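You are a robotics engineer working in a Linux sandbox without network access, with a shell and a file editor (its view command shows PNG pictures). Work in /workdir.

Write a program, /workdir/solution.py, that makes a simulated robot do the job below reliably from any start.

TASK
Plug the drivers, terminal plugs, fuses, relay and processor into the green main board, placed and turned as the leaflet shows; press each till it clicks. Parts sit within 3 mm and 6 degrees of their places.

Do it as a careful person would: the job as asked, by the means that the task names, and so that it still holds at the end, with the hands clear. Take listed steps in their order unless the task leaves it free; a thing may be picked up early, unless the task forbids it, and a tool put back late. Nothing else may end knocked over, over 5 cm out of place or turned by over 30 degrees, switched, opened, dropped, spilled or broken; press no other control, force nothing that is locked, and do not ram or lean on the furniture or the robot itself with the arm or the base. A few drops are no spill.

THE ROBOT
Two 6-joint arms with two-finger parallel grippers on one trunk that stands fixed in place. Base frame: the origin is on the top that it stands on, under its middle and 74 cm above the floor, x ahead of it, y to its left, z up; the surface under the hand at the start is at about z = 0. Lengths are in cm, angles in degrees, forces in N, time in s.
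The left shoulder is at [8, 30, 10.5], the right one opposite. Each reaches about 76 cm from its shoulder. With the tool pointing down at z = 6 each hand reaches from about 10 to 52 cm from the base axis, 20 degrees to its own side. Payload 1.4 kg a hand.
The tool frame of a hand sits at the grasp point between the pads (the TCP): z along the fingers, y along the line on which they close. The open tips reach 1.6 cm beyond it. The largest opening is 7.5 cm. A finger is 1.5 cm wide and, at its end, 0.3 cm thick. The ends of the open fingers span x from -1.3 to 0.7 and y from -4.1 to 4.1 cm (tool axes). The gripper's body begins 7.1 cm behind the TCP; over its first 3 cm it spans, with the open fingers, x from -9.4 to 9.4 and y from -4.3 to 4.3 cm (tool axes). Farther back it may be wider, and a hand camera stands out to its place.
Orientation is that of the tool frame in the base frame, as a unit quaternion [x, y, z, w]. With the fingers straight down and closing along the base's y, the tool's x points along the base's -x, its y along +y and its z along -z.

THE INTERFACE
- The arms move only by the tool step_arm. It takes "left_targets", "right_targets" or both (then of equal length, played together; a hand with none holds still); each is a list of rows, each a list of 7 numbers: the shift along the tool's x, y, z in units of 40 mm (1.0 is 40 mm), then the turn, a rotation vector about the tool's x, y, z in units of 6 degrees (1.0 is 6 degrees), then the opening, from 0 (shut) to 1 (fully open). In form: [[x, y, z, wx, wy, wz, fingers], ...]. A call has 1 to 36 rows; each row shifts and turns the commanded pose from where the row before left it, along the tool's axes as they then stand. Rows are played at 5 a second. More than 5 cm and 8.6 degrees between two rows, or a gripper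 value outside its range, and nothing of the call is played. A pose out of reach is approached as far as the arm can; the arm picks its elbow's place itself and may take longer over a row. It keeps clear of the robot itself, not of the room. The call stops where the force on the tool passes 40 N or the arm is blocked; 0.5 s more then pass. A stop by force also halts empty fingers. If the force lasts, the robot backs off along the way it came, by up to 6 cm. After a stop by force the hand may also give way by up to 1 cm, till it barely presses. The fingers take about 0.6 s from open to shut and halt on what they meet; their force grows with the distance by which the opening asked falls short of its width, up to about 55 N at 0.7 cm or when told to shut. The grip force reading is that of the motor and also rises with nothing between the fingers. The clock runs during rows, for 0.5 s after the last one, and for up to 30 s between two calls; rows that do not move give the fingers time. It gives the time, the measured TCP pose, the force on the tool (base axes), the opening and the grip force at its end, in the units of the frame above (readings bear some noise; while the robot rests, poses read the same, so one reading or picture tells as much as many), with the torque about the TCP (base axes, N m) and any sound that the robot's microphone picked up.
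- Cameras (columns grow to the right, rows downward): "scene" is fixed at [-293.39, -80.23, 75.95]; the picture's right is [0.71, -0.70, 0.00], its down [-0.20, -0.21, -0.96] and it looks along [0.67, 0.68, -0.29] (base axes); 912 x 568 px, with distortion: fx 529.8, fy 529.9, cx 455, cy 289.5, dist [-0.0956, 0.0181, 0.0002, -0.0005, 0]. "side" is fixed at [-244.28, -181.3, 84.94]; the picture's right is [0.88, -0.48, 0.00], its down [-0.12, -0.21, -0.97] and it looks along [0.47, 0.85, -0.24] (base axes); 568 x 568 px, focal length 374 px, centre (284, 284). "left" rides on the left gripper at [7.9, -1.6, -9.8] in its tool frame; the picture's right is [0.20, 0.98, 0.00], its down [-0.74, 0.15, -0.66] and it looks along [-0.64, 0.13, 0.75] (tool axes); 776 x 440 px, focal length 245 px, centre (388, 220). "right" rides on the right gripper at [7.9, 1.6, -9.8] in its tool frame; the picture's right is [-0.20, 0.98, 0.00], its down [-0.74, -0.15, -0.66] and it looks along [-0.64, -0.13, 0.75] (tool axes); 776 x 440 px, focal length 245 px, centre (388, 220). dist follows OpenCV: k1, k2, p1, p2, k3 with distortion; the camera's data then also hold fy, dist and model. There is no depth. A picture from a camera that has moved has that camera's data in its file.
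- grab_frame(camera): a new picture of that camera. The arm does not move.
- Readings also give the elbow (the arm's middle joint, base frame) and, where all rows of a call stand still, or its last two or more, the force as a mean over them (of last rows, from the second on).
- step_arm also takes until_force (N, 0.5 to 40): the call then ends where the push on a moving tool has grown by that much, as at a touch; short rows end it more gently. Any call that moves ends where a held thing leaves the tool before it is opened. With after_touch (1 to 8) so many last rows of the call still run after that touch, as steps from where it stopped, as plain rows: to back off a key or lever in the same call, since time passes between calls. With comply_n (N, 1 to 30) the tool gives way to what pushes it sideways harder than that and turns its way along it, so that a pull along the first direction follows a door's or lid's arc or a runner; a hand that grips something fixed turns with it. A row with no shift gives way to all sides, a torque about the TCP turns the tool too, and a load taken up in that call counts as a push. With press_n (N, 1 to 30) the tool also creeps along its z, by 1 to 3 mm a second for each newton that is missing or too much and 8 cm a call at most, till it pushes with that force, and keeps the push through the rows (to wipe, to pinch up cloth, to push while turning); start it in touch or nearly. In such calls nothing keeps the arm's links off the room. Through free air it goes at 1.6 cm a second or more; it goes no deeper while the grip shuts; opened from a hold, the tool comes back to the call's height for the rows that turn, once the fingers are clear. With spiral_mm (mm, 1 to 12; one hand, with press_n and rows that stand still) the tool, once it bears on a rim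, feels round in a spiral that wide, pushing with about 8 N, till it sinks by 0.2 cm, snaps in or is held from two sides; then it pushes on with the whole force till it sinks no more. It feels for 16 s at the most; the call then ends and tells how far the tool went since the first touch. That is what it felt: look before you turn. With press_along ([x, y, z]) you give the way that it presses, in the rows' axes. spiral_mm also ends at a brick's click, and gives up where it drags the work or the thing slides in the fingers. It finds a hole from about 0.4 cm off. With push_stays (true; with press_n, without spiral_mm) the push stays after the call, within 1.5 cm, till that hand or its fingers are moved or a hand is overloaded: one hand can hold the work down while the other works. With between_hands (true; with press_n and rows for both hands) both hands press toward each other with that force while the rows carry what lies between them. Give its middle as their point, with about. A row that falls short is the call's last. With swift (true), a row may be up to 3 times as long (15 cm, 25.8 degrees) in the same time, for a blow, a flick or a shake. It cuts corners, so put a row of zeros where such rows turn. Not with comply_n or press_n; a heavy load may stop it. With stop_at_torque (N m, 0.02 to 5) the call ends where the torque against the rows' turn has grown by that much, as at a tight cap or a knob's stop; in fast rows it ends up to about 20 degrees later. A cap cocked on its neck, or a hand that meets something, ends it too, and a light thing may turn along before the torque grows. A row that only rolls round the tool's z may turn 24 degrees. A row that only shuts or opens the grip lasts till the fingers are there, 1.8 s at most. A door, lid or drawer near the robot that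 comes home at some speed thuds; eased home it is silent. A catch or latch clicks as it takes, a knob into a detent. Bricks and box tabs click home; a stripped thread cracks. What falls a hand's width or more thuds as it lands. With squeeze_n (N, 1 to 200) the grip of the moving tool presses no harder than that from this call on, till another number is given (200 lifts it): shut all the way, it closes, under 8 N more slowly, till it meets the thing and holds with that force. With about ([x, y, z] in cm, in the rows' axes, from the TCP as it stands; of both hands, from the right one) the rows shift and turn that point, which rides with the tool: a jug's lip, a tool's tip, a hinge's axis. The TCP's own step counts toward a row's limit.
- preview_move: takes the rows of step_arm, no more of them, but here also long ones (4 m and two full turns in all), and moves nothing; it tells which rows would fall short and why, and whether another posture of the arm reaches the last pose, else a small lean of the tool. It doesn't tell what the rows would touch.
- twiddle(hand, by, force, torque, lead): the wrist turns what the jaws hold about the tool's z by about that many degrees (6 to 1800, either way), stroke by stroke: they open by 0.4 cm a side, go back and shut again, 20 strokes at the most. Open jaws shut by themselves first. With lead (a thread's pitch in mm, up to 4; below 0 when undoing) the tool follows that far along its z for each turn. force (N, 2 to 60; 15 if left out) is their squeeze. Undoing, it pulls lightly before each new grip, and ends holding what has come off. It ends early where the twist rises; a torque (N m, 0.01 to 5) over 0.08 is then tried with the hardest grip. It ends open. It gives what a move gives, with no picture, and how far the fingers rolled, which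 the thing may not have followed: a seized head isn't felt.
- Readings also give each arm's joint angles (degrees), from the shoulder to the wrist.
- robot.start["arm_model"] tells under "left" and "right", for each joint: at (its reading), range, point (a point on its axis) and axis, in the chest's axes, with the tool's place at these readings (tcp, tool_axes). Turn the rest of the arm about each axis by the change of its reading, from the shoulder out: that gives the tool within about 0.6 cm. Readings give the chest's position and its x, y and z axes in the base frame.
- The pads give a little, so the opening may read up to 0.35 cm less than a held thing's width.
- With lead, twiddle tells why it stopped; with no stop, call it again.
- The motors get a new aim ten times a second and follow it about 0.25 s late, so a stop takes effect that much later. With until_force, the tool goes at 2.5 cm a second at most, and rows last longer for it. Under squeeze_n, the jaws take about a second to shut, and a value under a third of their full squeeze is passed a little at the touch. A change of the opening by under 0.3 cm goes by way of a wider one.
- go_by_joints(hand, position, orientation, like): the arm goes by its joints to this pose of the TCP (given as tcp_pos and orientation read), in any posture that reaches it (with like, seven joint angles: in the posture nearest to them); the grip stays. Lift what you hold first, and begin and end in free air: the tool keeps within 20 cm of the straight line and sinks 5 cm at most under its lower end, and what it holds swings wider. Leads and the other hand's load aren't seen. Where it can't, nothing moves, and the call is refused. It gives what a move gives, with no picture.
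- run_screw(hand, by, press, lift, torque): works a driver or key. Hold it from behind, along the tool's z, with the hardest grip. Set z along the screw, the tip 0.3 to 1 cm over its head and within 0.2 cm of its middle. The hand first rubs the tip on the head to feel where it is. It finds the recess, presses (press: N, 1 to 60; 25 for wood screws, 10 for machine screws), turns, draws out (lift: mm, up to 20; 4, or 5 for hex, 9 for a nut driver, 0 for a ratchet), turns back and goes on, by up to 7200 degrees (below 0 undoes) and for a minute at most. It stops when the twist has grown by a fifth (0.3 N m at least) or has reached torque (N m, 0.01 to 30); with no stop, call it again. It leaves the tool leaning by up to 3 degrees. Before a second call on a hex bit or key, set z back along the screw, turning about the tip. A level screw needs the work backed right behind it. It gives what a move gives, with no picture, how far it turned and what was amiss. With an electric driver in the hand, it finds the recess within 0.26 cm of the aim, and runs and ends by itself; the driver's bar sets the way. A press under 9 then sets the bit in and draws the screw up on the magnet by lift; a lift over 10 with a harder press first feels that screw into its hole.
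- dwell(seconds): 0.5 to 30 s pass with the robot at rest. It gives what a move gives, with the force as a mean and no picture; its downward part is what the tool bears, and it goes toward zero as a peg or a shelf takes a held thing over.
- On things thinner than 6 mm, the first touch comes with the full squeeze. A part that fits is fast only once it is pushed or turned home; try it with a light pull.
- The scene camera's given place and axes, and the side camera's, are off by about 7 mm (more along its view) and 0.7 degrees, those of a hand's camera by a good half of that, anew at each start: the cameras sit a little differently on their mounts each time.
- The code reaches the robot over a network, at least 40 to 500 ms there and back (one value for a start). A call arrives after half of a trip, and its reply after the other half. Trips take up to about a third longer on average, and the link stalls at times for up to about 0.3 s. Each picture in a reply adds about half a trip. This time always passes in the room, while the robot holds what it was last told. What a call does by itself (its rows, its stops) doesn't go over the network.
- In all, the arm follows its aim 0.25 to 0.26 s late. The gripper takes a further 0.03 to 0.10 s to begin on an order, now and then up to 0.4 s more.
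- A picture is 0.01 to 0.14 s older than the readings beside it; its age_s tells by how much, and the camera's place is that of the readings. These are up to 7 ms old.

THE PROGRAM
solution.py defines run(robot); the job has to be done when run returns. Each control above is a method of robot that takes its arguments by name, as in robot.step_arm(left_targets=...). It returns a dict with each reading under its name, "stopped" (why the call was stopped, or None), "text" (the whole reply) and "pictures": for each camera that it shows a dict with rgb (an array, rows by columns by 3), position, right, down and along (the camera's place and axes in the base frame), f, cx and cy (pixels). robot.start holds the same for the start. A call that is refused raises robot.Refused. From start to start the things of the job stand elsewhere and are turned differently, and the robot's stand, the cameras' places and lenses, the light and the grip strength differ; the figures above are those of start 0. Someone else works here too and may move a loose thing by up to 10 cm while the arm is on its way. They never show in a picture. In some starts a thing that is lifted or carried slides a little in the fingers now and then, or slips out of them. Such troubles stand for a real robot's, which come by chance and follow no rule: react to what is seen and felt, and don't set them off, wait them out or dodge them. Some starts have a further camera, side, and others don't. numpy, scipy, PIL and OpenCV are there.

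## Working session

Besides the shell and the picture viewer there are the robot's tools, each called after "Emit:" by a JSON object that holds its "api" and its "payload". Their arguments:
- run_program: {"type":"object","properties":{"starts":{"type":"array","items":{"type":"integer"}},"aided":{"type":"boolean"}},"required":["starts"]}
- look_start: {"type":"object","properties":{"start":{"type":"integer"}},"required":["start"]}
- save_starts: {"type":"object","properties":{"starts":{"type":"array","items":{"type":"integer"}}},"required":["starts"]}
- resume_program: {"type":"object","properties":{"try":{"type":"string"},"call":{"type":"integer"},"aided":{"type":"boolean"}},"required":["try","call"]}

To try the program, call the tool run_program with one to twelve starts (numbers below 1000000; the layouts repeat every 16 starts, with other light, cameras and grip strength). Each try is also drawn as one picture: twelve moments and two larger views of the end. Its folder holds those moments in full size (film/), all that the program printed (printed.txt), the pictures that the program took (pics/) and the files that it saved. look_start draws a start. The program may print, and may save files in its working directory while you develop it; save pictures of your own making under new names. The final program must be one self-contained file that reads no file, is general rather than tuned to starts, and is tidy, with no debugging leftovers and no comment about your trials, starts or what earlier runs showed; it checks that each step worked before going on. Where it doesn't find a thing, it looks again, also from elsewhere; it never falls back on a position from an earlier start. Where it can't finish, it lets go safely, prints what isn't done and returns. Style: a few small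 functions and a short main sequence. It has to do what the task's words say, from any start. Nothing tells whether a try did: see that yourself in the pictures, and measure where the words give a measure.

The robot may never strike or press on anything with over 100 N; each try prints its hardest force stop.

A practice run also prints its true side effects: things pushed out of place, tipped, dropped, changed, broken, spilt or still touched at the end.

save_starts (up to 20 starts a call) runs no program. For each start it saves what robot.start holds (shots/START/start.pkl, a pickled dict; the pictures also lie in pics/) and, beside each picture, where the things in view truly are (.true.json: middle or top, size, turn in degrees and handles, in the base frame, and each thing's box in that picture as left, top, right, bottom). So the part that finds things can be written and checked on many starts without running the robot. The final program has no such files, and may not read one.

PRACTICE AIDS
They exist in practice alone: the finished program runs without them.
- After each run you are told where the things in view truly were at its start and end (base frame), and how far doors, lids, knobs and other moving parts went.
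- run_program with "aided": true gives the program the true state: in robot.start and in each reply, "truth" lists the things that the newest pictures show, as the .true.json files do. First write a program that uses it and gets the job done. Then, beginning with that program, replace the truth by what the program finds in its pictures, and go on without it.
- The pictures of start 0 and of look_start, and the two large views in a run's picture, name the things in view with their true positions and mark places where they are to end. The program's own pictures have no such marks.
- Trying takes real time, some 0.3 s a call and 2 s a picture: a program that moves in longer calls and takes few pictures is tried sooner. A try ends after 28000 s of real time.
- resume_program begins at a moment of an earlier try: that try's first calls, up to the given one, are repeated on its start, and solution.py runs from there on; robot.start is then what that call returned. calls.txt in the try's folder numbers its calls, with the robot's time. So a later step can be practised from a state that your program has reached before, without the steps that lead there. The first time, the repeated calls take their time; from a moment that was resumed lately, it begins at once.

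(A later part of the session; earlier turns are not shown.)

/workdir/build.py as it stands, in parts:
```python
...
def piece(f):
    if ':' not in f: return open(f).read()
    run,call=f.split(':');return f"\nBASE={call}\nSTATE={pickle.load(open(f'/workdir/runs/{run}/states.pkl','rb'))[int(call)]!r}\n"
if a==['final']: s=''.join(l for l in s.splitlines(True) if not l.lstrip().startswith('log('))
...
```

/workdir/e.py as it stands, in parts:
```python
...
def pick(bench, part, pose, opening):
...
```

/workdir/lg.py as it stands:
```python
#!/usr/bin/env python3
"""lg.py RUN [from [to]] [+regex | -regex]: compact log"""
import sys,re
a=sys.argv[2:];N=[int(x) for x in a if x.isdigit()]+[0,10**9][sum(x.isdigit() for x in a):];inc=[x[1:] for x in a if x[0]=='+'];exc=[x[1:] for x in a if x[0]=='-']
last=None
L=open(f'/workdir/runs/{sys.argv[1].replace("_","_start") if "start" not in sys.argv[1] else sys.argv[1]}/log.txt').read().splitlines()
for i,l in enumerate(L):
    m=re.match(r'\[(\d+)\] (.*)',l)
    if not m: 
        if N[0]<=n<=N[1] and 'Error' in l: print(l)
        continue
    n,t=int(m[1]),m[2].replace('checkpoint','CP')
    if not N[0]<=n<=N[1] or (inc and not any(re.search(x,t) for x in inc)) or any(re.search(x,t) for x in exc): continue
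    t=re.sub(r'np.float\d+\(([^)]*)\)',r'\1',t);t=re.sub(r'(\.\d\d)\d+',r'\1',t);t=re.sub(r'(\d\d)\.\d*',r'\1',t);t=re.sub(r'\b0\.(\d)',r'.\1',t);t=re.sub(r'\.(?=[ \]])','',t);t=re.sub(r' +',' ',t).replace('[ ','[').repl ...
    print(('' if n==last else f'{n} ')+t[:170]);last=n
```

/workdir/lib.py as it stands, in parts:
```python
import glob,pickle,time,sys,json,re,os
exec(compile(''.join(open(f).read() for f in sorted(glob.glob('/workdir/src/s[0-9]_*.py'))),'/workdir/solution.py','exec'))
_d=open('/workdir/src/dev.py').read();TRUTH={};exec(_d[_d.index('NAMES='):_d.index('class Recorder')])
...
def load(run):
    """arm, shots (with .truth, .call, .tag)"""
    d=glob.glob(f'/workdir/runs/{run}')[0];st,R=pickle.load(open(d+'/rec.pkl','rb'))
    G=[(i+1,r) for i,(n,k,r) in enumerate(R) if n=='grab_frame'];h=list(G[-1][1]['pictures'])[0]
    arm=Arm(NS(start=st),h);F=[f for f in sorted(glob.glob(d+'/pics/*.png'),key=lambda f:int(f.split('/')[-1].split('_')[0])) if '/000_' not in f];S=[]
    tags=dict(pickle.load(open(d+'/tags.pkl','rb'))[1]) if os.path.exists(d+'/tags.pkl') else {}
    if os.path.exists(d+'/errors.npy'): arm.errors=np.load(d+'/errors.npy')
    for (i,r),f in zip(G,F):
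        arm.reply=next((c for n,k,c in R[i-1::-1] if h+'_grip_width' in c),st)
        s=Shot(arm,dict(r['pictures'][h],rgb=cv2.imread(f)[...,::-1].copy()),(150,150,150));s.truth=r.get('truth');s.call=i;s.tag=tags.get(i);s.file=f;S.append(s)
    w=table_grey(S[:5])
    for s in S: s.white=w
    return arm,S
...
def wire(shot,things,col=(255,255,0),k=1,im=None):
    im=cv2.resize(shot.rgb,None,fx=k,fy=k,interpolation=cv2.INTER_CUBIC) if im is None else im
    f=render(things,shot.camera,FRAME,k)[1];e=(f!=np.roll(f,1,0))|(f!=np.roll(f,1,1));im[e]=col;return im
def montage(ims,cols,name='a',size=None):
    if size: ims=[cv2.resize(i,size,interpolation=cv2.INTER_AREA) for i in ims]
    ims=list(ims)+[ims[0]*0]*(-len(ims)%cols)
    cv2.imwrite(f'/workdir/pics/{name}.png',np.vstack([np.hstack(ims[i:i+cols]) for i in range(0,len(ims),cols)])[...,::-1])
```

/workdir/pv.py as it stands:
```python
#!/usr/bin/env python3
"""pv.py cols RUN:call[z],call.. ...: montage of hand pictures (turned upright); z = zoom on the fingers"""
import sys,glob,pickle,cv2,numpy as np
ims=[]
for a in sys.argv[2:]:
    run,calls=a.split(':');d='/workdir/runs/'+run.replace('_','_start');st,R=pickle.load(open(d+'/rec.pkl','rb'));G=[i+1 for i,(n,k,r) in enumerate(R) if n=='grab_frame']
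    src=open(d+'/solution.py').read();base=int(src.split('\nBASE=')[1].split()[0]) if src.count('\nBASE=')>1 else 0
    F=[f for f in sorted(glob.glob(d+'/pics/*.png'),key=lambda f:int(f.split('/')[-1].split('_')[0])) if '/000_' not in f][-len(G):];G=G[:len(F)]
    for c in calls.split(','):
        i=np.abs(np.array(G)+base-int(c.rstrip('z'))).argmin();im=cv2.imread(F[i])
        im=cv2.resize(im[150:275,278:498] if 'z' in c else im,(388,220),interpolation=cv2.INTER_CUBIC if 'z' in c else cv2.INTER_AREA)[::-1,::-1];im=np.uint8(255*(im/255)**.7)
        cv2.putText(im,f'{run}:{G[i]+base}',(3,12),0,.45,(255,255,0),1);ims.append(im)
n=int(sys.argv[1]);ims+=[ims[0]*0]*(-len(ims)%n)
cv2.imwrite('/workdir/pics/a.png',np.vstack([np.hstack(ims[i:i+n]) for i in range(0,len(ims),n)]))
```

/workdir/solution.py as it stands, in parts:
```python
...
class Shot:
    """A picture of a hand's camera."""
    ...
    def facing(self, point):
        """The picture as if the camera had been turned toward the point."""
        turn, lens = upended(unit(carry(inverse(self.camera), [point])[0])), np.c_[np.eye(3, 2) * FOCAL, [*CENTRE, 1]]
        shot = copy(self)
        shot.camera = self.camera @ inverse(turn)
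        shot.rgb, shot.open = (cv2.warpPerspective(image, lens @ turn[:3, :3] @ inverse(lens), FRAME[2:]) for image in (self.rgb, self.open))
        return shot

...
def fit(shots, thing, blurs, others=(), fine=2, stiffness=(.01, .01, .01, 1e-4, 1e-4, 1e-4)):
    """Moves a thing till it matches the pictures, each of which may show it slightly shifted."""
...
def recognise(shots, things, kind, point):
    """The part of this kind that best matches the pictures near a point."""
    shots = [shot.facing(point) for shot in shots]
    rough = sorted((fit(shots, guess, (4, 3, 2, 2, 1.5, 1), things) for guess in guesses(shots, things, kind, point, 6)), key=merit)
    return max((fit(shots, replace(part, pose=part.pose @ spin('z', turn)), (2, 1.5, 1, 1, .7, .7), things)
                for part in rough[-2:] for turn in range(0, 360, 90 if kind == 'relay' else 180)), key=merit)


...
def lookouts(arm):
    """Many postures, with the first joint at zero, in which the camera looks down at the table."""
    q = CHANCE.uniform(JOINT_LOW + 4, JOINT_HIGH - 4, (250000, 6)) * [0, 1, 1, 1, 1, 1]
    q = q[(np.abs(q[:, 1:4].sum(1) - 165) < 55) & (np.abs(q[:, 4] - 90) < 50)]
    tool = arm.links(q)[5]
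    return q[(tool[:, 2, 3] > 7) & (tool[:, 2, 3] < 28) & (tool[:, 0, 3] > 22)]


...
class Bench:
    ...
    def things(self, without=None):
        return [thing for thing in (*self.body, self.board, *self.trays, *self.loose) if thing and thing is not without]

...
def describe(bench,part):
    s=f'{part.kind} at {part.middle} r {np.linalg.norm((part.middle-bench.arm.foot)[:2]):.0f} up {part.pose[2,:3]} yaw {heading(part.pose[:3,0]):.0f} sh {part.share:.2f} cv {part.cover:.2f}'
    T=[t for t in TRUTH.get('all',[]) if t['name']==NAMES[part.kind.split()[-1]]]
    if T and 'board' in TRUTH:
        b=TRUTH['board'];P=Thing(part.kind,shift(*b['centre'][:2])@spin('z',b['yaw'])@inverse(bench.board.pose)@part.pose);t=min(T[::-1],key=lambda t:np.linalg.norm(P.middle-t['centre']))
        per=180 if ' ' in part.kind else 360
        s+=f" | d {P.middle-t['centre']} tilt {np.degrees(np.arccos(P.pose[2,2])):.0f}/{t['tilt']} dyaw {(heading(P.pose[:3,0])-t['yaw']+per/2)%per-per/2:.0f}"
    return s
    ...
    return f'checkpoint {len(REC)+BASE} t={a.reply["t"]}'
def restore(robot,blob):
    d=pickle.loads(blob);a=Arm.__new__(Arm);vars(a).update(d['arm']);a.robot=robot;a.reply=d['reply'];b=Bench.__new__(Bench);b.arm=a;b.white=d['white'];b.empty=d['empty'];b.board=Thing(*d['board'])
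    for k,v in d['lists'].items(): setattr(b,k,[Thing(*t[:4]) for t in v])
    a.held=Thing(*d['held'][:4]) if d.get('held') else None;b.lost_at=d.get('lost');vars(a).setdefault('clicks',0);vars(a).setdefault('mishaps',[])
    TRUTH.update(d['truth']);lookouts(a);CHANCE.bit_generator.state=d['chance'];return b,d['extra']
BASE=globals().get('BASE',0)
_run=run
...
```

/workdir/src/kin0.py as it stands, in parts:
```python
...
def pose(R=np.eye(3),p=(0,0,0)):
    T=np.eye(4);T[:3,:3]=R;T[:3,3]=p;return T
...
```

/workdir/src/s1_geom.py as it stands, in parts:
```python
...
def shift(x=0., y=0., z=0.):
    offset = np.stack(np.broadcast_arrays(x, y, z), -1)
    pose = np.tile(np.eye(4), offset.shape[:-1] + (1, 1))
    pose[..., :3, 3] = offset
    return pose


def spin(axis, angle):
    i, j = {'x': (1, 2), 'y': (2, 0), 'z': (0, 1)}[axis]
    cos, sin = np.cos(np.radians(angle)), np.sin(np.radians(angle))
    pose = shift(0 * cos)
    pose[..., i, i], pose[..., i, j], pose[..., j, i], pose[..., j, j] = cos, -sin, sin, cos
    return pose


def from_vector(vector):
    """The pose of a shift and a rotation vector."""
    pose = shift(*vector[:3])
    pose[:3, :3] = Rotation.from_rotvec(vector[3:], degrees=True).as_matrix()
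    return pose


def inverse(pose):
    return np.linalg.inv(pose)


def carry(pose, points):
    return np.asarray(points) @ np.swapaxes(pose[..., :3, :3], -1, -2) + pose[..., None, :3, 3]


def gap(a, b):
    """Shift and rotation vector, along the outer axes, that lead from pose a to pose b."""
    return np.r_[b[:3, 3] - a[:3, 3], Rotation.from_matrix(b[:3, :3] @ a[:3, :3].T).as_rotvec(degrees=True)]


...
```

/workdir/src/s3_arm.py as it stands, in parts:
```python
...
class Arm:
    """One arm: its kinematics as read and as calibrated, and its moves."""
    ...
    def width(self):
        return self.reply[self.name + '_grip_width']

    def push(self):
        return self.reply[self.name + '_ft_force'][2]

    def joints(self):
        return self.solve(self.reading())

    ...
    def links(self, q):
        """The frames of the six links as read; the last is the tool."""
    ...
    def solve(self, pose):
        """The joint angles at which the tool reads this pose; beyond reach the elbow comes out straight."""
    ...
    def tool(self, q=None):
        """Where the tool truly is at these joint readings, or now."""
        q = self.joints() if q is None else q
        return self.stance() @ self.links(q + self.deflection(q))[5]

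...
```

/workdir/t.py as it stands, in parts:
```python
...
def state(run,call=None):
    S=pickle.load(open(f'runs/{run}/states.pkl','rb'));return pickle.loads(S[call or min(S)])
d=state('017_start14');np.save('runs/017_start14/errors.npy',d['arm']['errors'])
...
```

View /workdir/pics/a.png

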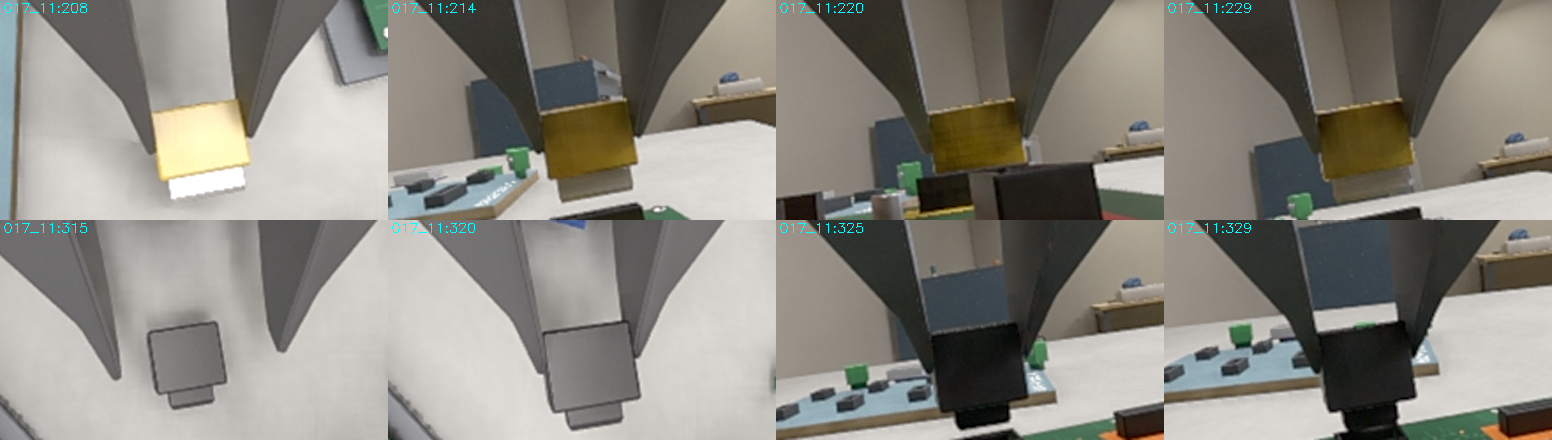

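```bash
cd /workdir && ./lg.py 017_10 -stops.so.far -^calib -^stock -^hold -^at.grip -^seat -^leaflet -^press| cut -c1-140 | awk 'NR<=28 || NR>=88' | head -120
```

```text
37 CP 37 t=96 ('yellow fuse', -10, -4.8)
grip 222 163 [5 126 4.09 -3.15 -.84 .52 1.13] tilt 53 [2 73 29 29 99 11]
41 grip 229 156 [5 123 -1.45 -16 -.2 .32 1.25] tilt 56 [3 77 22 30 106 25]
drag 136 on top 1 [-5 74 32 28 86 75] [-.71 .71 0]
45 CP 45 t=159 ('yellow fuse', -10, -4.8)
grip 219 160 [5 126 1.33 -6.19 -.15 .33 1.15] tilt 53 [1 72 31 29 102 15]
49 grip 227 169 [5 121 -3.84 -10 -.76 .46 1.23] tilt 58 [4 74 30 25 110 20]
drag 149 on top 1 [-5 78 22 36 86 85] [-.71 .71 0]
53 CP 53 t=195 ('yellow fuse', -10, -4.8)
grip 220 161 [5 126 1.61 -6.05 -.12 .08 .72] tilt 53 [1 75 25 32 101 14]
57 grip 227 154 [5 -56 -1.4 -15 -.48 .52 1.11] tilt 56 [3 77 24 29 107 24]
drag 138 on top 1 [-4 73 35 22 86 66] [-.71 .71 0]
61 CP 61 t=224 ('yellow fuse', -10, -4.8)
grip 217 158 [5 -53 3.53 -4.53 -.38 .28 1.02] tilt 53 [0 73 29 29 99 13]
65 grip 231 172 [5 121 -3.43 -9.76 -.5 .33 .68] tilt 58 [4 77 23 28 110 19]
drag 161 on top 1 [-1 74 29 33 99 87] [-.71 .71 0]
69 CP 69 t=257 ('yellow fuse', -10, -4.8)
grip 224 165 [5 125 -.96 -7.55 -.26 .16 .8] tilt 54 [2 75 24 32 105 16]
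73 grip 212 153 [5 121 -4.39 -10 -.7 .51 1.15] tilt 57 [4 77 23 29 110 20]
drag 128 on top 1 [-2 73 32 29 68 -83] [-.71 .71 0]
77 CP 77 t=284 ('yellow fuse', -10, -4.8)
grip 210 151 [5 124 -.79 -7.65 -.08 .21 1.15] tilt 54 [1 75 25 31 103 16]
81 grip 84 27 [2 -27 -24 -24 -.39 -.17 1.3] tilt 60 [-6 74 28 22 75 25]
drag 17 on top 1 [1 68 40 25 80 -101] [-1 0 0]
85 CP 85 t=318 ('yellow fuse', -10, -4.8)
grip 31 16 [2 -24 -16 -18 -.18 -.3 1.14] tilt 59 [-8 73 30 25 66 16]
89 grip 17 16 [1 18 -3.69 3.96 -.55 .18 1.26] tilt 49 [-1 72 31 34 77 -98]
91 last look [.24 -.26 .06 1.3 -.1 -.17] yellow fuse at [78 30 1.83] r 73 up [-.7 .31 .64] yaw 175 sh .22 cv -.03 | d [.95 -.2 1.43] tilt 50
grip 197 138 [5 -50 2.68 -2.88 -.56 .74 .98] tilt 50 [0 73 27 34 93 7]
218 grip 245 172 [0 74 -39 7.38 -.8 -.34 .48] tilt 50 [1 73 30 33 108 97]
drag 291 on top 1 [0 77 25 25 100 38] [-1 0 0]
222 CP 222 t=826 ('yellow fuse', -10, -4.8)
grip 208 149 [5 128 2 -5.84 -.59 .73 1.13] tilt 51 [0 73 29 31 94 9]
226 grip 245 172 [0 79 -41 8.05 -1.25 .4 .39] tilt 48 [0 73 30 34 104 93]
drag 268 on top 1 [-3 78 24 25 87 37] [-1 0 0]
230 CP 230 t=855 ('yellow fuse', -10, -4.8)
grip 202 143 [5 129 2.8 -3.69 -.83 .68 .53] tilt 50 [0 74 24 35 93 7]
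234 grip 241 168 [5 -57 -5.26 -20 -.43 .48 .89] tilt 57 [2 77 24 27 103 24]
drag 285 on top 1 [-6 78 27 20 75 35] [-1 0 0]
238 CP 238 t=882 ('relay', .8, -4.8)
grip 1.8 .2 [0 -15 0 0 .6 0 1.1] tilt 15 [57 29 87 60 102 54]
242 grip 2.27 .2 [0 -21 0 0 .6 0 1.1] tilt 21 [60 26 91 56 107 55]
244 last look [.08 .05 -.03 -.22 .64 -.06] relay at [28 -4.19 2.58] r 41 up [-.01 0 1] yaw -1 sh .82 cv .65 | d [-.12 0 -.02] tilt 1/0 dyaw 
250 CP 250 t=906 ('relay', .8, -4.8)
252 sight [-.22 -.09 3.56 .23 .43 .01] .75 d [.01 .02 -.03] tilt 0/2 dyaw 0
255 sight [-.03 .09 1.24 .37 .04 .36] .75 d [-.05 -.02 -.05] tilt 0/2 dyaw -1
259 sight [.02 .03 .08 .95 -.52 .72] .74 d [.01 .01 -0] tilt 1/3 dyaw -0
264 check [(.6, .26), (.15, .19), (.34, .24), (.15, .19)] [.01 -.02 0 .29 -1.9 -.49] d [.01 .01 -.09] tilt 0/2 dyaw 0
CP 264 t=930 ('processor', 8.8, -4.8)
grip 19 4.1 [3 -54 0 0 .75 0 1.1] tilt 53 [41 45 73 51 36 -58]
268 grip 19 3.35 [3 -51 0 0 -.15 0 1.1] tilt 51 [43 34 92 31 44 -55]
270 last look [.11 -.03 .01 1.51 2.07 1.44] processor at [34 -10 1.03] r 50 up [-.04 .01 1] yaw -17 sh .62 cv .23
276 CP 276 t=961 ('processor', 8.8, -4.8)
rest 1.66 up [0 0 1] [41 47] [-35 4 137 -1 65 -28]
282 laid processor at [41 47 1.02] r 39 up [0 0 1] yaw 90 sh .00 cv .00
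CP 282 t=977 ('processor', 8.8, -4.8)
grip 1.66 1.1 [0 6 0 0 .15 0 1.1] tilt 6.0 [-34 37 79 72 85 54]
286 grip 2.12 1.56 [0 6 0 0 .15 0 1.1] tilt 10 [-16 33 87 72 97 -108]
288 last look [-.28 .08 -.02 1.47 -2.15 -.12] processor at [40 47 1.07] r 39 up [-.01 -.11 .99] yaw -89 sh .61 cv .10
294 CP 294 t=1002 ('processor', 8.8, -4.8)
296 sight [.21 .35 3.78 -.06 -11 -.17] .56 processor at [36 18 6.69] r 33 up [.19 0 .98] yaw -52 sh .64 cv .12
297 REFUSED step_arm row 1 steps farther than a row can; nothing moved
SETBACK row 1 steps farther than a row can; nothing moved
CP 297 t=1006 ('processor', 8.8, -4.8)
300 sight [-.23 .11 5.97 -.25 -10 -.27] .58 processor at [36 18 8.88] r 32 up [.19 0 .98] yaw -52 sh .64 cv .12
304 sight [.64 .05 2.55 -.34 -9.46 .08] .53 processor at [36 18 5.46] r 33 up [.16 -.01 .99] yaw -52 sh .64 cv .12
308 sight [.74 .03 2.43 -.48 -9.45 -.02] .55 processor at [36 17 5.34] r 33 up [.16 -.01 .99] yaw -52 sh .64 cv .12
312 sight [.65 .02 2.54 -.4 -9.23 -.21] .53 processor at [36 18 5.45] r 33 up [.16 -.01 .99] yaw -52 sh .64 cv .12
318 sight [.73 .08 -.09 .49 .69 .63] .44 processor at [36 17 2.84] r 33 up [-.01 .01 1] yaw -51 sh .52 cv .02
323 check [(-.15, .24), (-.06, .24)] [.05 -.02 -.03 -.29 -.59 -1.57] processor at [36 18 2.92] r 32 up [0 0 1] yaw -52 sh .00 cv .00
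325 check [(-.4, .23), (-.44, .24)] [.05 -.08 .09 -.42 -.56 -1.92] processor at [36 18 2.92] r 32 up [0 0 1] yaw -52 sh .00 cv .00
327 check [(.13, .6), (.14, .6)] [.15 -.04 .11 .73 -1.35 -1.03] processor at [36 18 2.92] r 32 up [0 0 1] yaw -52 sh .00 cv .00
SETBACK the part does not sit right
CP 327 t=1064 ('processor', 8.8, -4.8)
grip 3.29 2.05 [3 15 0 0 0 0 1.1] tilt 15 [9 29 90 76 78 44]
331 grip 3.88 3.2 [1 15 0 0 0 0 1.1] tilt 22 [38 24 98 78 106 -106]
333 last look [-.1 -.05 -.01 .62 .24 .25] processor at [36 18 3.71] r 33 up [.33 .03 .94] yaw 128 sh .84 cv .88
337 SETBACK something is in the way of the fingers
CP 337 t=1088 ('processor', 8.8, -4.8)
grip 11 8.65 [1 24 0 0 0 0 1.1] tilt 28 [42 22 103 74 114 -103]
341 grip 11 8.68 [1 24 0 0 0 0 1.1] tilt 28 [42 23 102 74 113 -103]
343 last look [-.06 -.04 -.03 .72 .37 .14] processor at [36 18 3.63] r 33 up [.34 .04 .94] yaw 128 sh .79 cv .91
347 SETBACK something is in the way of the fingers
CP 347 t=1114 ('processor', 8.8, -4.8)
grip 16 15 [1 3 0 0 .15 0 1.1] tilt 18 [32 27 90 85 96 -111]
351 grip 14 .82 [3 0 0 0 .45 0 1.1] tilt 8.06 [17 26 90 75 93 53]
353 last look [.1 .08 .02 2.17 2.97 -2.47] processor at [36 18 3.54] r 33 up [.2 .03 .98] yaw 125 sh .84 cv .90
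357 SETBACK something is in the way of the fingers
CP 357 t=1139 ('processor', 8.8, -4.8)
grip 18 2.78 [3 -48 0 0 .3 0 1.1] tilt 47 [40 11 116 52 137 70]
361 grip 19 3.57 [3 -45 0 0 0 0 1.1] tilt 45 [39 21 102 68 134 70]
363 last look [.05 -.04 .01 .47 .73 .5] processor at [36 18 3.75] r 33 up [.33 .06 .94] yaw 128 sh .67 cv .65
367 SETBACK something is in the way of the fingers
CP 367 t=1167 ('processor', 8.8, -4.8)
grip 21 7.21 [2 -12 0 0 .45 0 1.1] tilt 7.32 [25 30 85 77 89 -29]
371 grip 21 7.44 [2 -12 0 0 .45 0 1.1] tilt 8.11 [25 31 84 78 90 -28]
373 last look [-.03 -.16 .06 -.31 -1.01 -.55] processor at [36 18 3.76] r 33 up [.32 .04 .95] yaw 128 sh .80 cv .73
377 SETBACK something is in the way of the fingers
CP 377 t=1191 ('processor', 8.8, -4.8)
grip 26 10 [2 -54 0 0 .6 0 1.1] tilt 34 [13 -2 127 32 67 -33]
381 grip 26 17 [1 24 0 0 0 0 1.1] tilt 25 [40 24 100 77 110 -105]
383 last look [-.07 -.1 -.02 1.61 -.25 -.39] processor at [36 18 3.64] r 33 up [.35 .09 .93] yaw 128 sh .81 cv .89
387 SETBACK something is in the way of the fingers
CP 387 t=1218 ('processor', 8.8, -4.8)
grip 26 11 [3 -33 0 0 0 0 1.1] tilt 32 [32 25 93 76 121 65]
391 grip 26 11 [3 -18 0 0 .15 0 1.1] tilt 22 [25 31 83 83 108 61]
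393 last look [.04 0 .07 .45 -1.67 -1.19] processor at [36 18 3.76] r 33 up [.32 .09 .94] yaw 128 sh .81 cv .87
397 SETBACK something is in the way of the fingers
CP 397 t=1241 ('processor', 8.8, -4.8)
grip 27 11 [2 -54 0 0 .6 0 1.1] tilt 34 [12 0 125 34 64 -32]
401 grip 26 11 [2 -54 0 0 .6 0 1.1] tilt 34 [14 -2 128 30 68 -33]
403 last look [.07 -.08 0 -.81 .34 .8] processor at [36 18 3.65] r 33 up [.32 .04 .95] yaw 129 sh .68 cv .18
407 SETBACK something is in the way of the fingers
CP 407 t=1265 ('processor', 8.8, -4.8)
grip 31 17 [2 -6 0 0 .45 0 1.1] tilt 13 [27 36 79 83 93 -26]
411 grip 30 14 [3 -54 0 0 0 0 1.1] tilt 52 [42 19 108 63 142 72]
413 last look [.02 .11 .04 1.54 .53 .14] processor at [36 18 3.75] r 33 up [.32 .05 .94] yaw 128 sh .72 cv .60
417 SETBACK something is in the way of the fingers
CP 417 t=1286 ('processor', 8.8, -4.8)
grip 31 17 [2 -3 0 0 .45 0 1.1] tilt 14 [26 38 76 86 92 -27]
```

```bash
cd /workdir && ./lg.py 017_10 264 337 +^at.grip +^stock.proc +^hold| cut -c1-150; ./pv.py 4 017_10:39,41,266,268,270,276,288,333
```

```text
268 stock processor .23 [32 -10 1.4] True processor at [34 -10 1.23] r 49 up [-.06 .03 1] yaw -18 sh .66 cv .24
273 at grip [-.1 .1 -.03 -.07 .14 .07]
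276 hold [-.16 .07 -.03 1.02 -2.44 -1.53] moved .17 share .91 width 4.8
278 hold [.12 -.03 -.01 -.94 .49 1.4] moved .1 share .85 width 4.47
hold anew [.24 -.04 -.25 -.95 -.62 1.37] .85
286 stock processor .27 [40 45 1.4] True processor at [41 47 .64] r 39 up [.01 -.15 .99] yaw -89 sh .73 cv .17
291 at grip [-.02 .04 -.01 -.09 -.27 .19]
294 hold [.23 -.05 .25 -.07 10 -.02] moved .2 share .08 width 2.68
hold anew [.16 -.03 .37 -.17 18 .01] .37
296 hold [-.29 .03 -.15 .12 -9.2 .1] moved .22 share .63 width 2.68
hold anew [-.46 .06 .01 .16 -11 .1] .64
300 hold [-.01 0 .02 .07 .03 -.02] moved .0 share .63 width 2.68
304 hold [.02 0 -.01 .04 .61 -.01] moved .01 share .55 width 2.68
308 hold [.04 0 -.03 0 .88 0] moved .0 share .55 width 2.68
312 hold [.03 0 -.02 .06 .75 -.03] moved .01 share .54 width 2.68
318 hold [.05 .02 .01 .14 9.72 -.21] moved .08 share .51 width 2.7
hold anew [.13 0 -.07 .12 10 -.21] .52
331 stock processor .26 [36 18 1.4] True processor at [36 18 3.73] r 33 up [.32 .04 .95] yaw 128 sh .74 cv .58
337 at grip [.01 -.05 1.45 -7.67 -5.21 -.12]
```

View /workdir/pics/a.png

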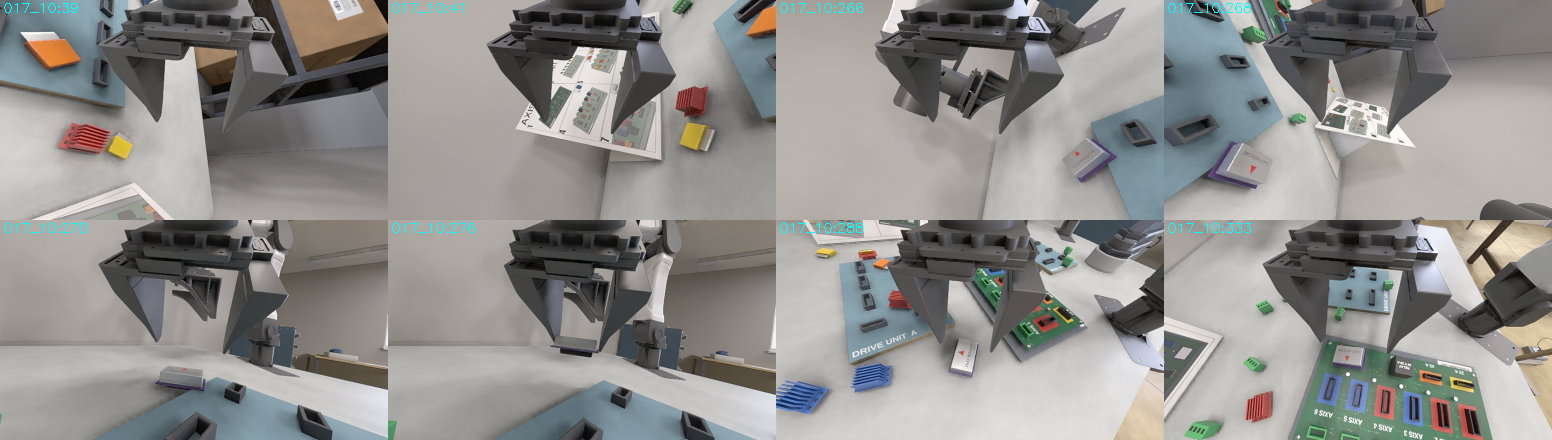

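```bash
cd /workdir
cat > t10.py <<'E'
from lib import *
X=[[] for _ in range(6)];Y=[[] for _ in range(6)]
for run in ('017_start15','017_start11','017_start10'):
    st,R=pickle.load(open(f'runs/{run}/rec.pkl','rb'));h=[k for n,k,r in R if n=='grab_frame'][0]['camera'];arm=Arm(NS(start=st),h);aim=arm.aim
    for i,(n,k,r) in enumerate(R):
        if 'refused' in r or (n=='step_arm' and (r['stopped'] or 'out of reach' in r['text'])): break
        if n=='go_by_joints' and k['hand']==h:
            aim=shift(*k['position']);aim[:3,:3]=Rotation.from_quat(k['orientation']).as_matrix()
        if n=='step_arm' and h+'_targets' in k:
            for row in k[h+'_targets']: aim=aim@from_vector(np.array(row[:6])*[4,4,4,6,6,6])
            arm.reply=r;q=arm.joints();d=arm.solve(aim)-q;F=np.array(r[h+'_ft_force']);T=np.array(r[h+'_ft_torque'])
            J=np.array([gap(arm.links(q)[5],arm.links(q+e*.01)[5])*100 for e in np.eye(6)])  # per degree
            tau=-(J[:,:3]@F/100*57.3+J[:,3:]@T)
            if np.linalg.norm(F)>8 and run=='017_start15': print(i+1,F,T,'d',d,'tau',tau)
            for j in range(6): X[j].append(tau[j]);Y[j].append(d[j])
for j in range(6):
    p=np.polyfit(X[j],Y[j],1);print(j,p,'kp',57.3/p[0],'res',np.std(np.polyval(p,X[j])-Y[j]),'tau sd',np.median(np.abs(X[j])))
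E
export OMP_NUM_THREADS=1; python3 t10.py
```

```text
36 [-7.6 -0.2 -4.9] [-0.01 -0.07  0.11] d [ 0.28 -0.35  0.37  0.01  0.34 -0.02] tau [-0.72 -1.34 -2.44 -2.04  0.12  0.3 ]
42 [-9.7  3.4 -1.4] [-0.03 -0.03 -0.01] d [-0.21 -1.21  2.8  -1.47  0.26  0.13] tau [-0.12 -1.13 -2.15 -2.47 -0.01  0.28]
44 [ 9.  -2.6  0.9] [ 0.03  0.07 -0.06] d [-0.16  0.4   0.09 -0.02  0.21  0.04] tau [ 0.28  1.09  1.91  2.19 -0.05 -0.17]
47 [-7.8  2.8 -2.7] [-0.06 -0.02 -0.04] d [-0.06  0.38 -1.98  1.23 -0.04 -0.11] tau [-0.07 -1.58 -2.26 -2.01 -0.01  0.26]
72 [-1.3 -2.2  9.8] [-0.01  0.14  0.04] d [-0.31  1.31  1.58 -2.69 -0.82  0.62] tau [-0.81  3.09  2.74  0.48  0.01 -0.05]
73 [-4.7 -2.  13.8] [0.   0.22 0.  ] d [-0.35  2.91  1.59 -2.87 -1.45  0.7 ] tau [-0.99  4.17  2.9   0.04 -0.08  0.09]
74 [-7.9 -0.4 18.7] [0.08 0.28 0.03] d [-0.51  4.05  2.27 -3.86 -2.34  0.99] tau [-0.59  5.54  3.24 -0.37 -0.58  0.26]
75 [-11.1  -1.6  22.5] [0.1  0.26 0.09] d [-0.65  5.    2.73 -4.77 -3.06  1.5 ] tau [-1.14  6.64  3.52 -0.58 -0.58  0.25]
76 [-13.   -1.2  25.8] [0.04 0.26 0.  ] d [-0.85  6.16  2.87 -5.16 -4.21  1.97] tau [-1.19  7.63  3.89 -0.61 -0.75  0.35]
0 [0.14 0.08] kp 412.4951318182566 res 0.28308084964497704 tau sd 0.21012336985730581
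1 [0.61 0.09] kp 94.115661887622 res 0.6512651054669676 tau sd 0.3303535781301818
2 [0.29 0.13] kp 198.60699563038963 res 0.8484081667254454 tau sd 0.5545278296826348
3 [ 0.11 -0.1 ] kp 524.6925724803207 res 1.2689392822631846 tau sd 0.32378776876600995
4 [0.84 0.01] kp 68.00030945023848 res 0.5098309046411665 tau sd 0.09548364666519142
5 [0.3  0.04] kp 192.31805683659323 res 0.4090383576703951 tau sd 0.057972682459310185
```

```bash
cd /workdir && cat > slip.py <<'E'
"""slip.py RUN..: the true place of the held part in the tool frame through each carry"""
from lib import *
for run in sys.argv[1:]:
    run=run.replace('_','_start');st,R=pickle.load(open(f'runs/{run}/rec.pkl','rb'));S={k:pickle.loads(v) for k,v in pickle.load(open(f'runs/{run}/states.pkl','rb')).items()}
    d=S[min(S)];h=d['arm']['name'];arm=Arm(NS(start=st),h);arm.errors=d['arm']['errors'];b=d['truth']['board'];T=d['board'][1]@inverse(shift(*b['centre'][:2])@spin('z',b['yaw']))
    seq=[];n_c=0
    for i,(n,k,r) in enumerate(R):
        if n!='step_arm' or h+'_targets' not in k or 'refused' in r: continue
        arm.reply=r
        if k[h+'_targets'][-1][6]==0:
            P=[(carry(inverse(arm.tool())@T,[t['centre']])[0],t) for t in r.get('truth',[]) if 'board' not in t['name'] and 'leaf' not in t['name']]
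            if P:
                p,t=min(P,key=lambda x:np.linalg.norm(x[0]-[0,0,1.3]));seq.append((i+1,p,arm.width(),arm.push(),t['name']))
        elif seq:
            n_c+=1
            for a,c in zip(seq,seq[1:]):
                if a[2]>.3 and np.linalg.norm(a[1])<3 and (.3<np.linalg.norm(a[1]-c[1])<4 or abs(a[2]-c[2])>.15): print(run,a[4],a[0],c[0],a[1],c[1]-a[1],a[2],c[2],'F',c[3])
            seq=[]
    print(run,n_c,'carries')
E
export OMP_NUM_THREADS=1; python3 slip.py 017_15 017_11 017_10 017_14
```

```text
017_start15 plug-in fuse 74 75 [0.47 0.13 1.44] [-0.23 -0.07 -0.43] 2.79 2.79 F 22.5
017_start15 plug-in fuse 75 76 [0.23 0.06 1.01] [-0.09  0.01 -0.34] 2.79 2.79 F 25.8
017_start15 plug-in fuse 76 78 [0.14 0.08 0.67] [ 0.5   0.04 -0.11] 2.79 2.79 F -3.1
017_start15 plug-in fuse 124 126 [ 0.08 -0.01  1.3 ] [-0.28  0.19  0.11] 2.82 2.82 F 1.6
017_start15 plug-in fuse 187 188 [0.45 0.13 1.41] [-0.31 -0.07 -0.46] 2.82 2.82 F 23.5
017_start15 plug-in fuse 188 189 [0.15 0.05 0.94] [-0.06 -0.03 -0.62] 2.82 2.82 F 22.7
017_start15 plug-in fuse 189 190 [0.08 0.03 0.32] [-0.17  0.04 -0.43] 2.82 2.81 F 23.6
017_start15 plug-in fuse 190 192 [-0.09  0.07 -0.11] [ 0.55 -0.09  0.36] 2.81 2.84 F -0.8
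017_start15 plug-in fuse 404 406 [0.66 0.11 0.78] [ 0.3  -0.15  0.22] 2.79 2.79 F 3.0
017_start15 23 carries
017_start11 plug-in fuse 47 49 [0.02 0.22 1.32] [-0.02 -0.24 -0.18] 2.78 2.78 F 2.0
017_start11 plug-in fuse 124 126 [ 0.03 -0.14  1.33] [ 0.05  0.31 -0.06] 2.8 2.8 F 2.6
017_start11 plug-in fuse 164 166 [-0.14 -0.03  1.29] [ 0.24  0.17 -0.09] 2.8 2.8 F 1.6
017_start11 plug-in fuse 218 219 [0.4  0.16 1.8 ] [-0.34 -0.08 -0.14] 2.81 2.81 F 35.4
017_start11 plug-in fuse 219 221 [0.06 0.08 1.66] [0.52 0.   0.26] 2.81 2.81 F -2.1
017_start11 plug-in fuse 230 231 [0.67 0.21 1.6 ] [-0.22 -0.24 -0.06] 2.81 2.81 F 10.8
017_start11 plug-in fuse 231 232 [ 0.45 -0.04  1.54] [ 0.    0.06 -0.34] 2.81 2.81 F 21.0
017_start11 plug-in fuse 232 233 [0.45 0.02 1.2 ] [ 0.34 -0.   -0.04] 2.81 2.81 F 2.8
017_start11 plug-in fuse 237 240 [0.76 0.22 1.25] [-0.06 -0.4  -0.07] 2.81 2.81 F 1.9
017_start11 power relay 319 321 [ 0.45 -0.1   2.42] [ 0.01  0.31 -0.08] 2.67 2.67 F 0.4
017_start11 power relay 335 336 [0.46 0.16 2.32] [ 0.78  0.09 -0.11] 2.67 2.67 F -0.1
017_start11 power relay 336 337 [1.23 0.26 2.21] [-0.68 -0.14 -0.29] 2.67 2.67 F -1.6
017_start11 power relay 337 338 [0.56 0.12 1.92] [-0.61 -0.32 -0.21] 2.67 2.67 F 3.3
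017_start11 power relay 338 340 [-0.05 -0.2   1.72] [0.43 0.08 0.52] 2.67 2.67 F 1.3
017_start11 15 carries
017_start10 24 carries
017_start14 plug-in fuse 140 142 [-0.14  0.04  1.06] [ 0.07 -0.04  0.41] 0.79 0.79 F 4.6
017_start14 plug-in fuse 164 165 [-0.09 -0.05  1.43] [-0.2  -0.02  0.25] 0.77 0.77 F -4.9
017_start14 plug-in fuse 203 204 [-0.13 -0.07  1.46] [-0.16 -0.05  0.25] 0.81 0.76 F -5.4
017_start14 plug-in fuse 224 225 [-0.11 -0.06  1.4 ] [-0.2  -0.03  0.28] 0.83 0.77 F -7.6
017_start14 plug-in fuse 264 265 [-0.18 -0.1   1.66] [-0.01 -0.18  0.3 ] 0.76 0.76 F 16.4
017_start14 plug-in fuse 269 271 [ 0.12 -0.09  1.77] [35.22 -7.29  1.1 ] 0.76 0.0 F 1.3
017_start14 1 carries
```

```bash
cd /workdir && cat >> lib.py <<'E'
def state(run,call):
    d=pickle.loads(pickle.load(open(f'/workdir/runs/{run}/states.pkl','rb'))[call]);return d
def load2(run,calls):
    """bench at the last checkpoint before the calls, and those shots"""
    run=run.replace('_','_start');D=f'/workdir/runs/{run}';st,R=pickle.load(open(D+'/rec.pkl','rb'));S=pickle.load(open(D+'/states.pkl','rb'))
    src=open(D+'/solution.py').read();base=int(src.split('\nBASE=')[1].split()[0]) if src.count('\nBASE=')>1 else 0
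    exec(_d[_d.index('def restore'):_d.index("BASE=globals")].replace('lookouts(a);',''),globals())
    b,_=restore(NS(start=st),S[max([k for k in S if k<=max(calls)] or [min(S)])]);arm=b.arm;h=arm.name;reply=arm.reply
    G=[i+1 for i,(n,k,r) in enumerate(R) if n=='grab_frame'];F=[f for f in sorted(glob.glob(D+'/pics/*.png'),key=lambda f:int(f.split('/')[-1].split('_')[0])) if '/000_' not in f][-len(G):];out=[]
    for c in calls:
        j=np.abs(np.array(G)+base-c).argmin();i=G[j];arm.reply=next((c for n,k,c in R[i-1::-1] if h+'_grip_width' in c),st)
        s=Shot(arm,dict(R[i-1][2]['pictures'][h],rgb=cv2.imread(F[j])[...,::-1].copy()),b.white);s.truth=R[i-1][2].get('truth');s.call=i+base;out.append(s)
    arm.reply=reply;return b,out
def zoom(shot,thing,k=4,size=70):
    s=shot.facing(thing.middle);w=np.s_[(220-size//2)*k:(220+size//2)*k,(388-size//2)*k:(388+size//2)*k]
    return [cv2.resize(s.rgb,None,fx=k,fy=k,interpolation=cv2.INTER_CUBIC)[w],wire(s,[thing],k=k)[w]]
E
cat > t.py <<'E'
from lib import *
ims=[]
for run,calls,pt in (('017_10',[284,286],[41,47,1.2]),('017_10',[266,268],[34,-10.5,1.2]),('017_15',[334,336],[22.5,15.5,2])):
    b,S=load2(run,calls);T=[t for t in b.things() if t.kind!='processor'];p=recognise(S,T,'processor',np.array(pt));print(describe(b,p))
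    F=[s.facing(p.middle) for s in S]
    for turn in (0,180):
        f=fit(F,replace(p,pose=p.pose@spin('z',turn)),(.7,),T);print(turn,f.share,f.cover)
    for s in S: ims+=zoom(s,p,3,110)
montage(ims,4)
E
export OMP_NUM_THREADS=1; python3 t.py
```

```text
processor at [41.07 47.02  0.96] r 39 up [-0.    0.01  1.  ] yaw 91 sh 0.83 cv 0.21
0 0.83959633 0.2049199201468824
180 0.74964774 0.17381782246724223
processor at [ 34.22 -10.65   1.15] r 49 up [-0.07  0.02  1.  ] yaw -18 sh 0.71 cv 0.25
0 0.72626996 0.2509175050448599
180 0.6046905 0.22582230609358137
processor at [22.12 15.34  2.07] r 22 up [ 0.03 -0.    1.  ] yaw -76 sh 0.80 cv 0.53 | d [-0.03 -0.15  0.02] tilt 2/2 dyaw -0
0 0.8082105 0.5336785136266687
180 0.7906407 0.5051070380590397
```

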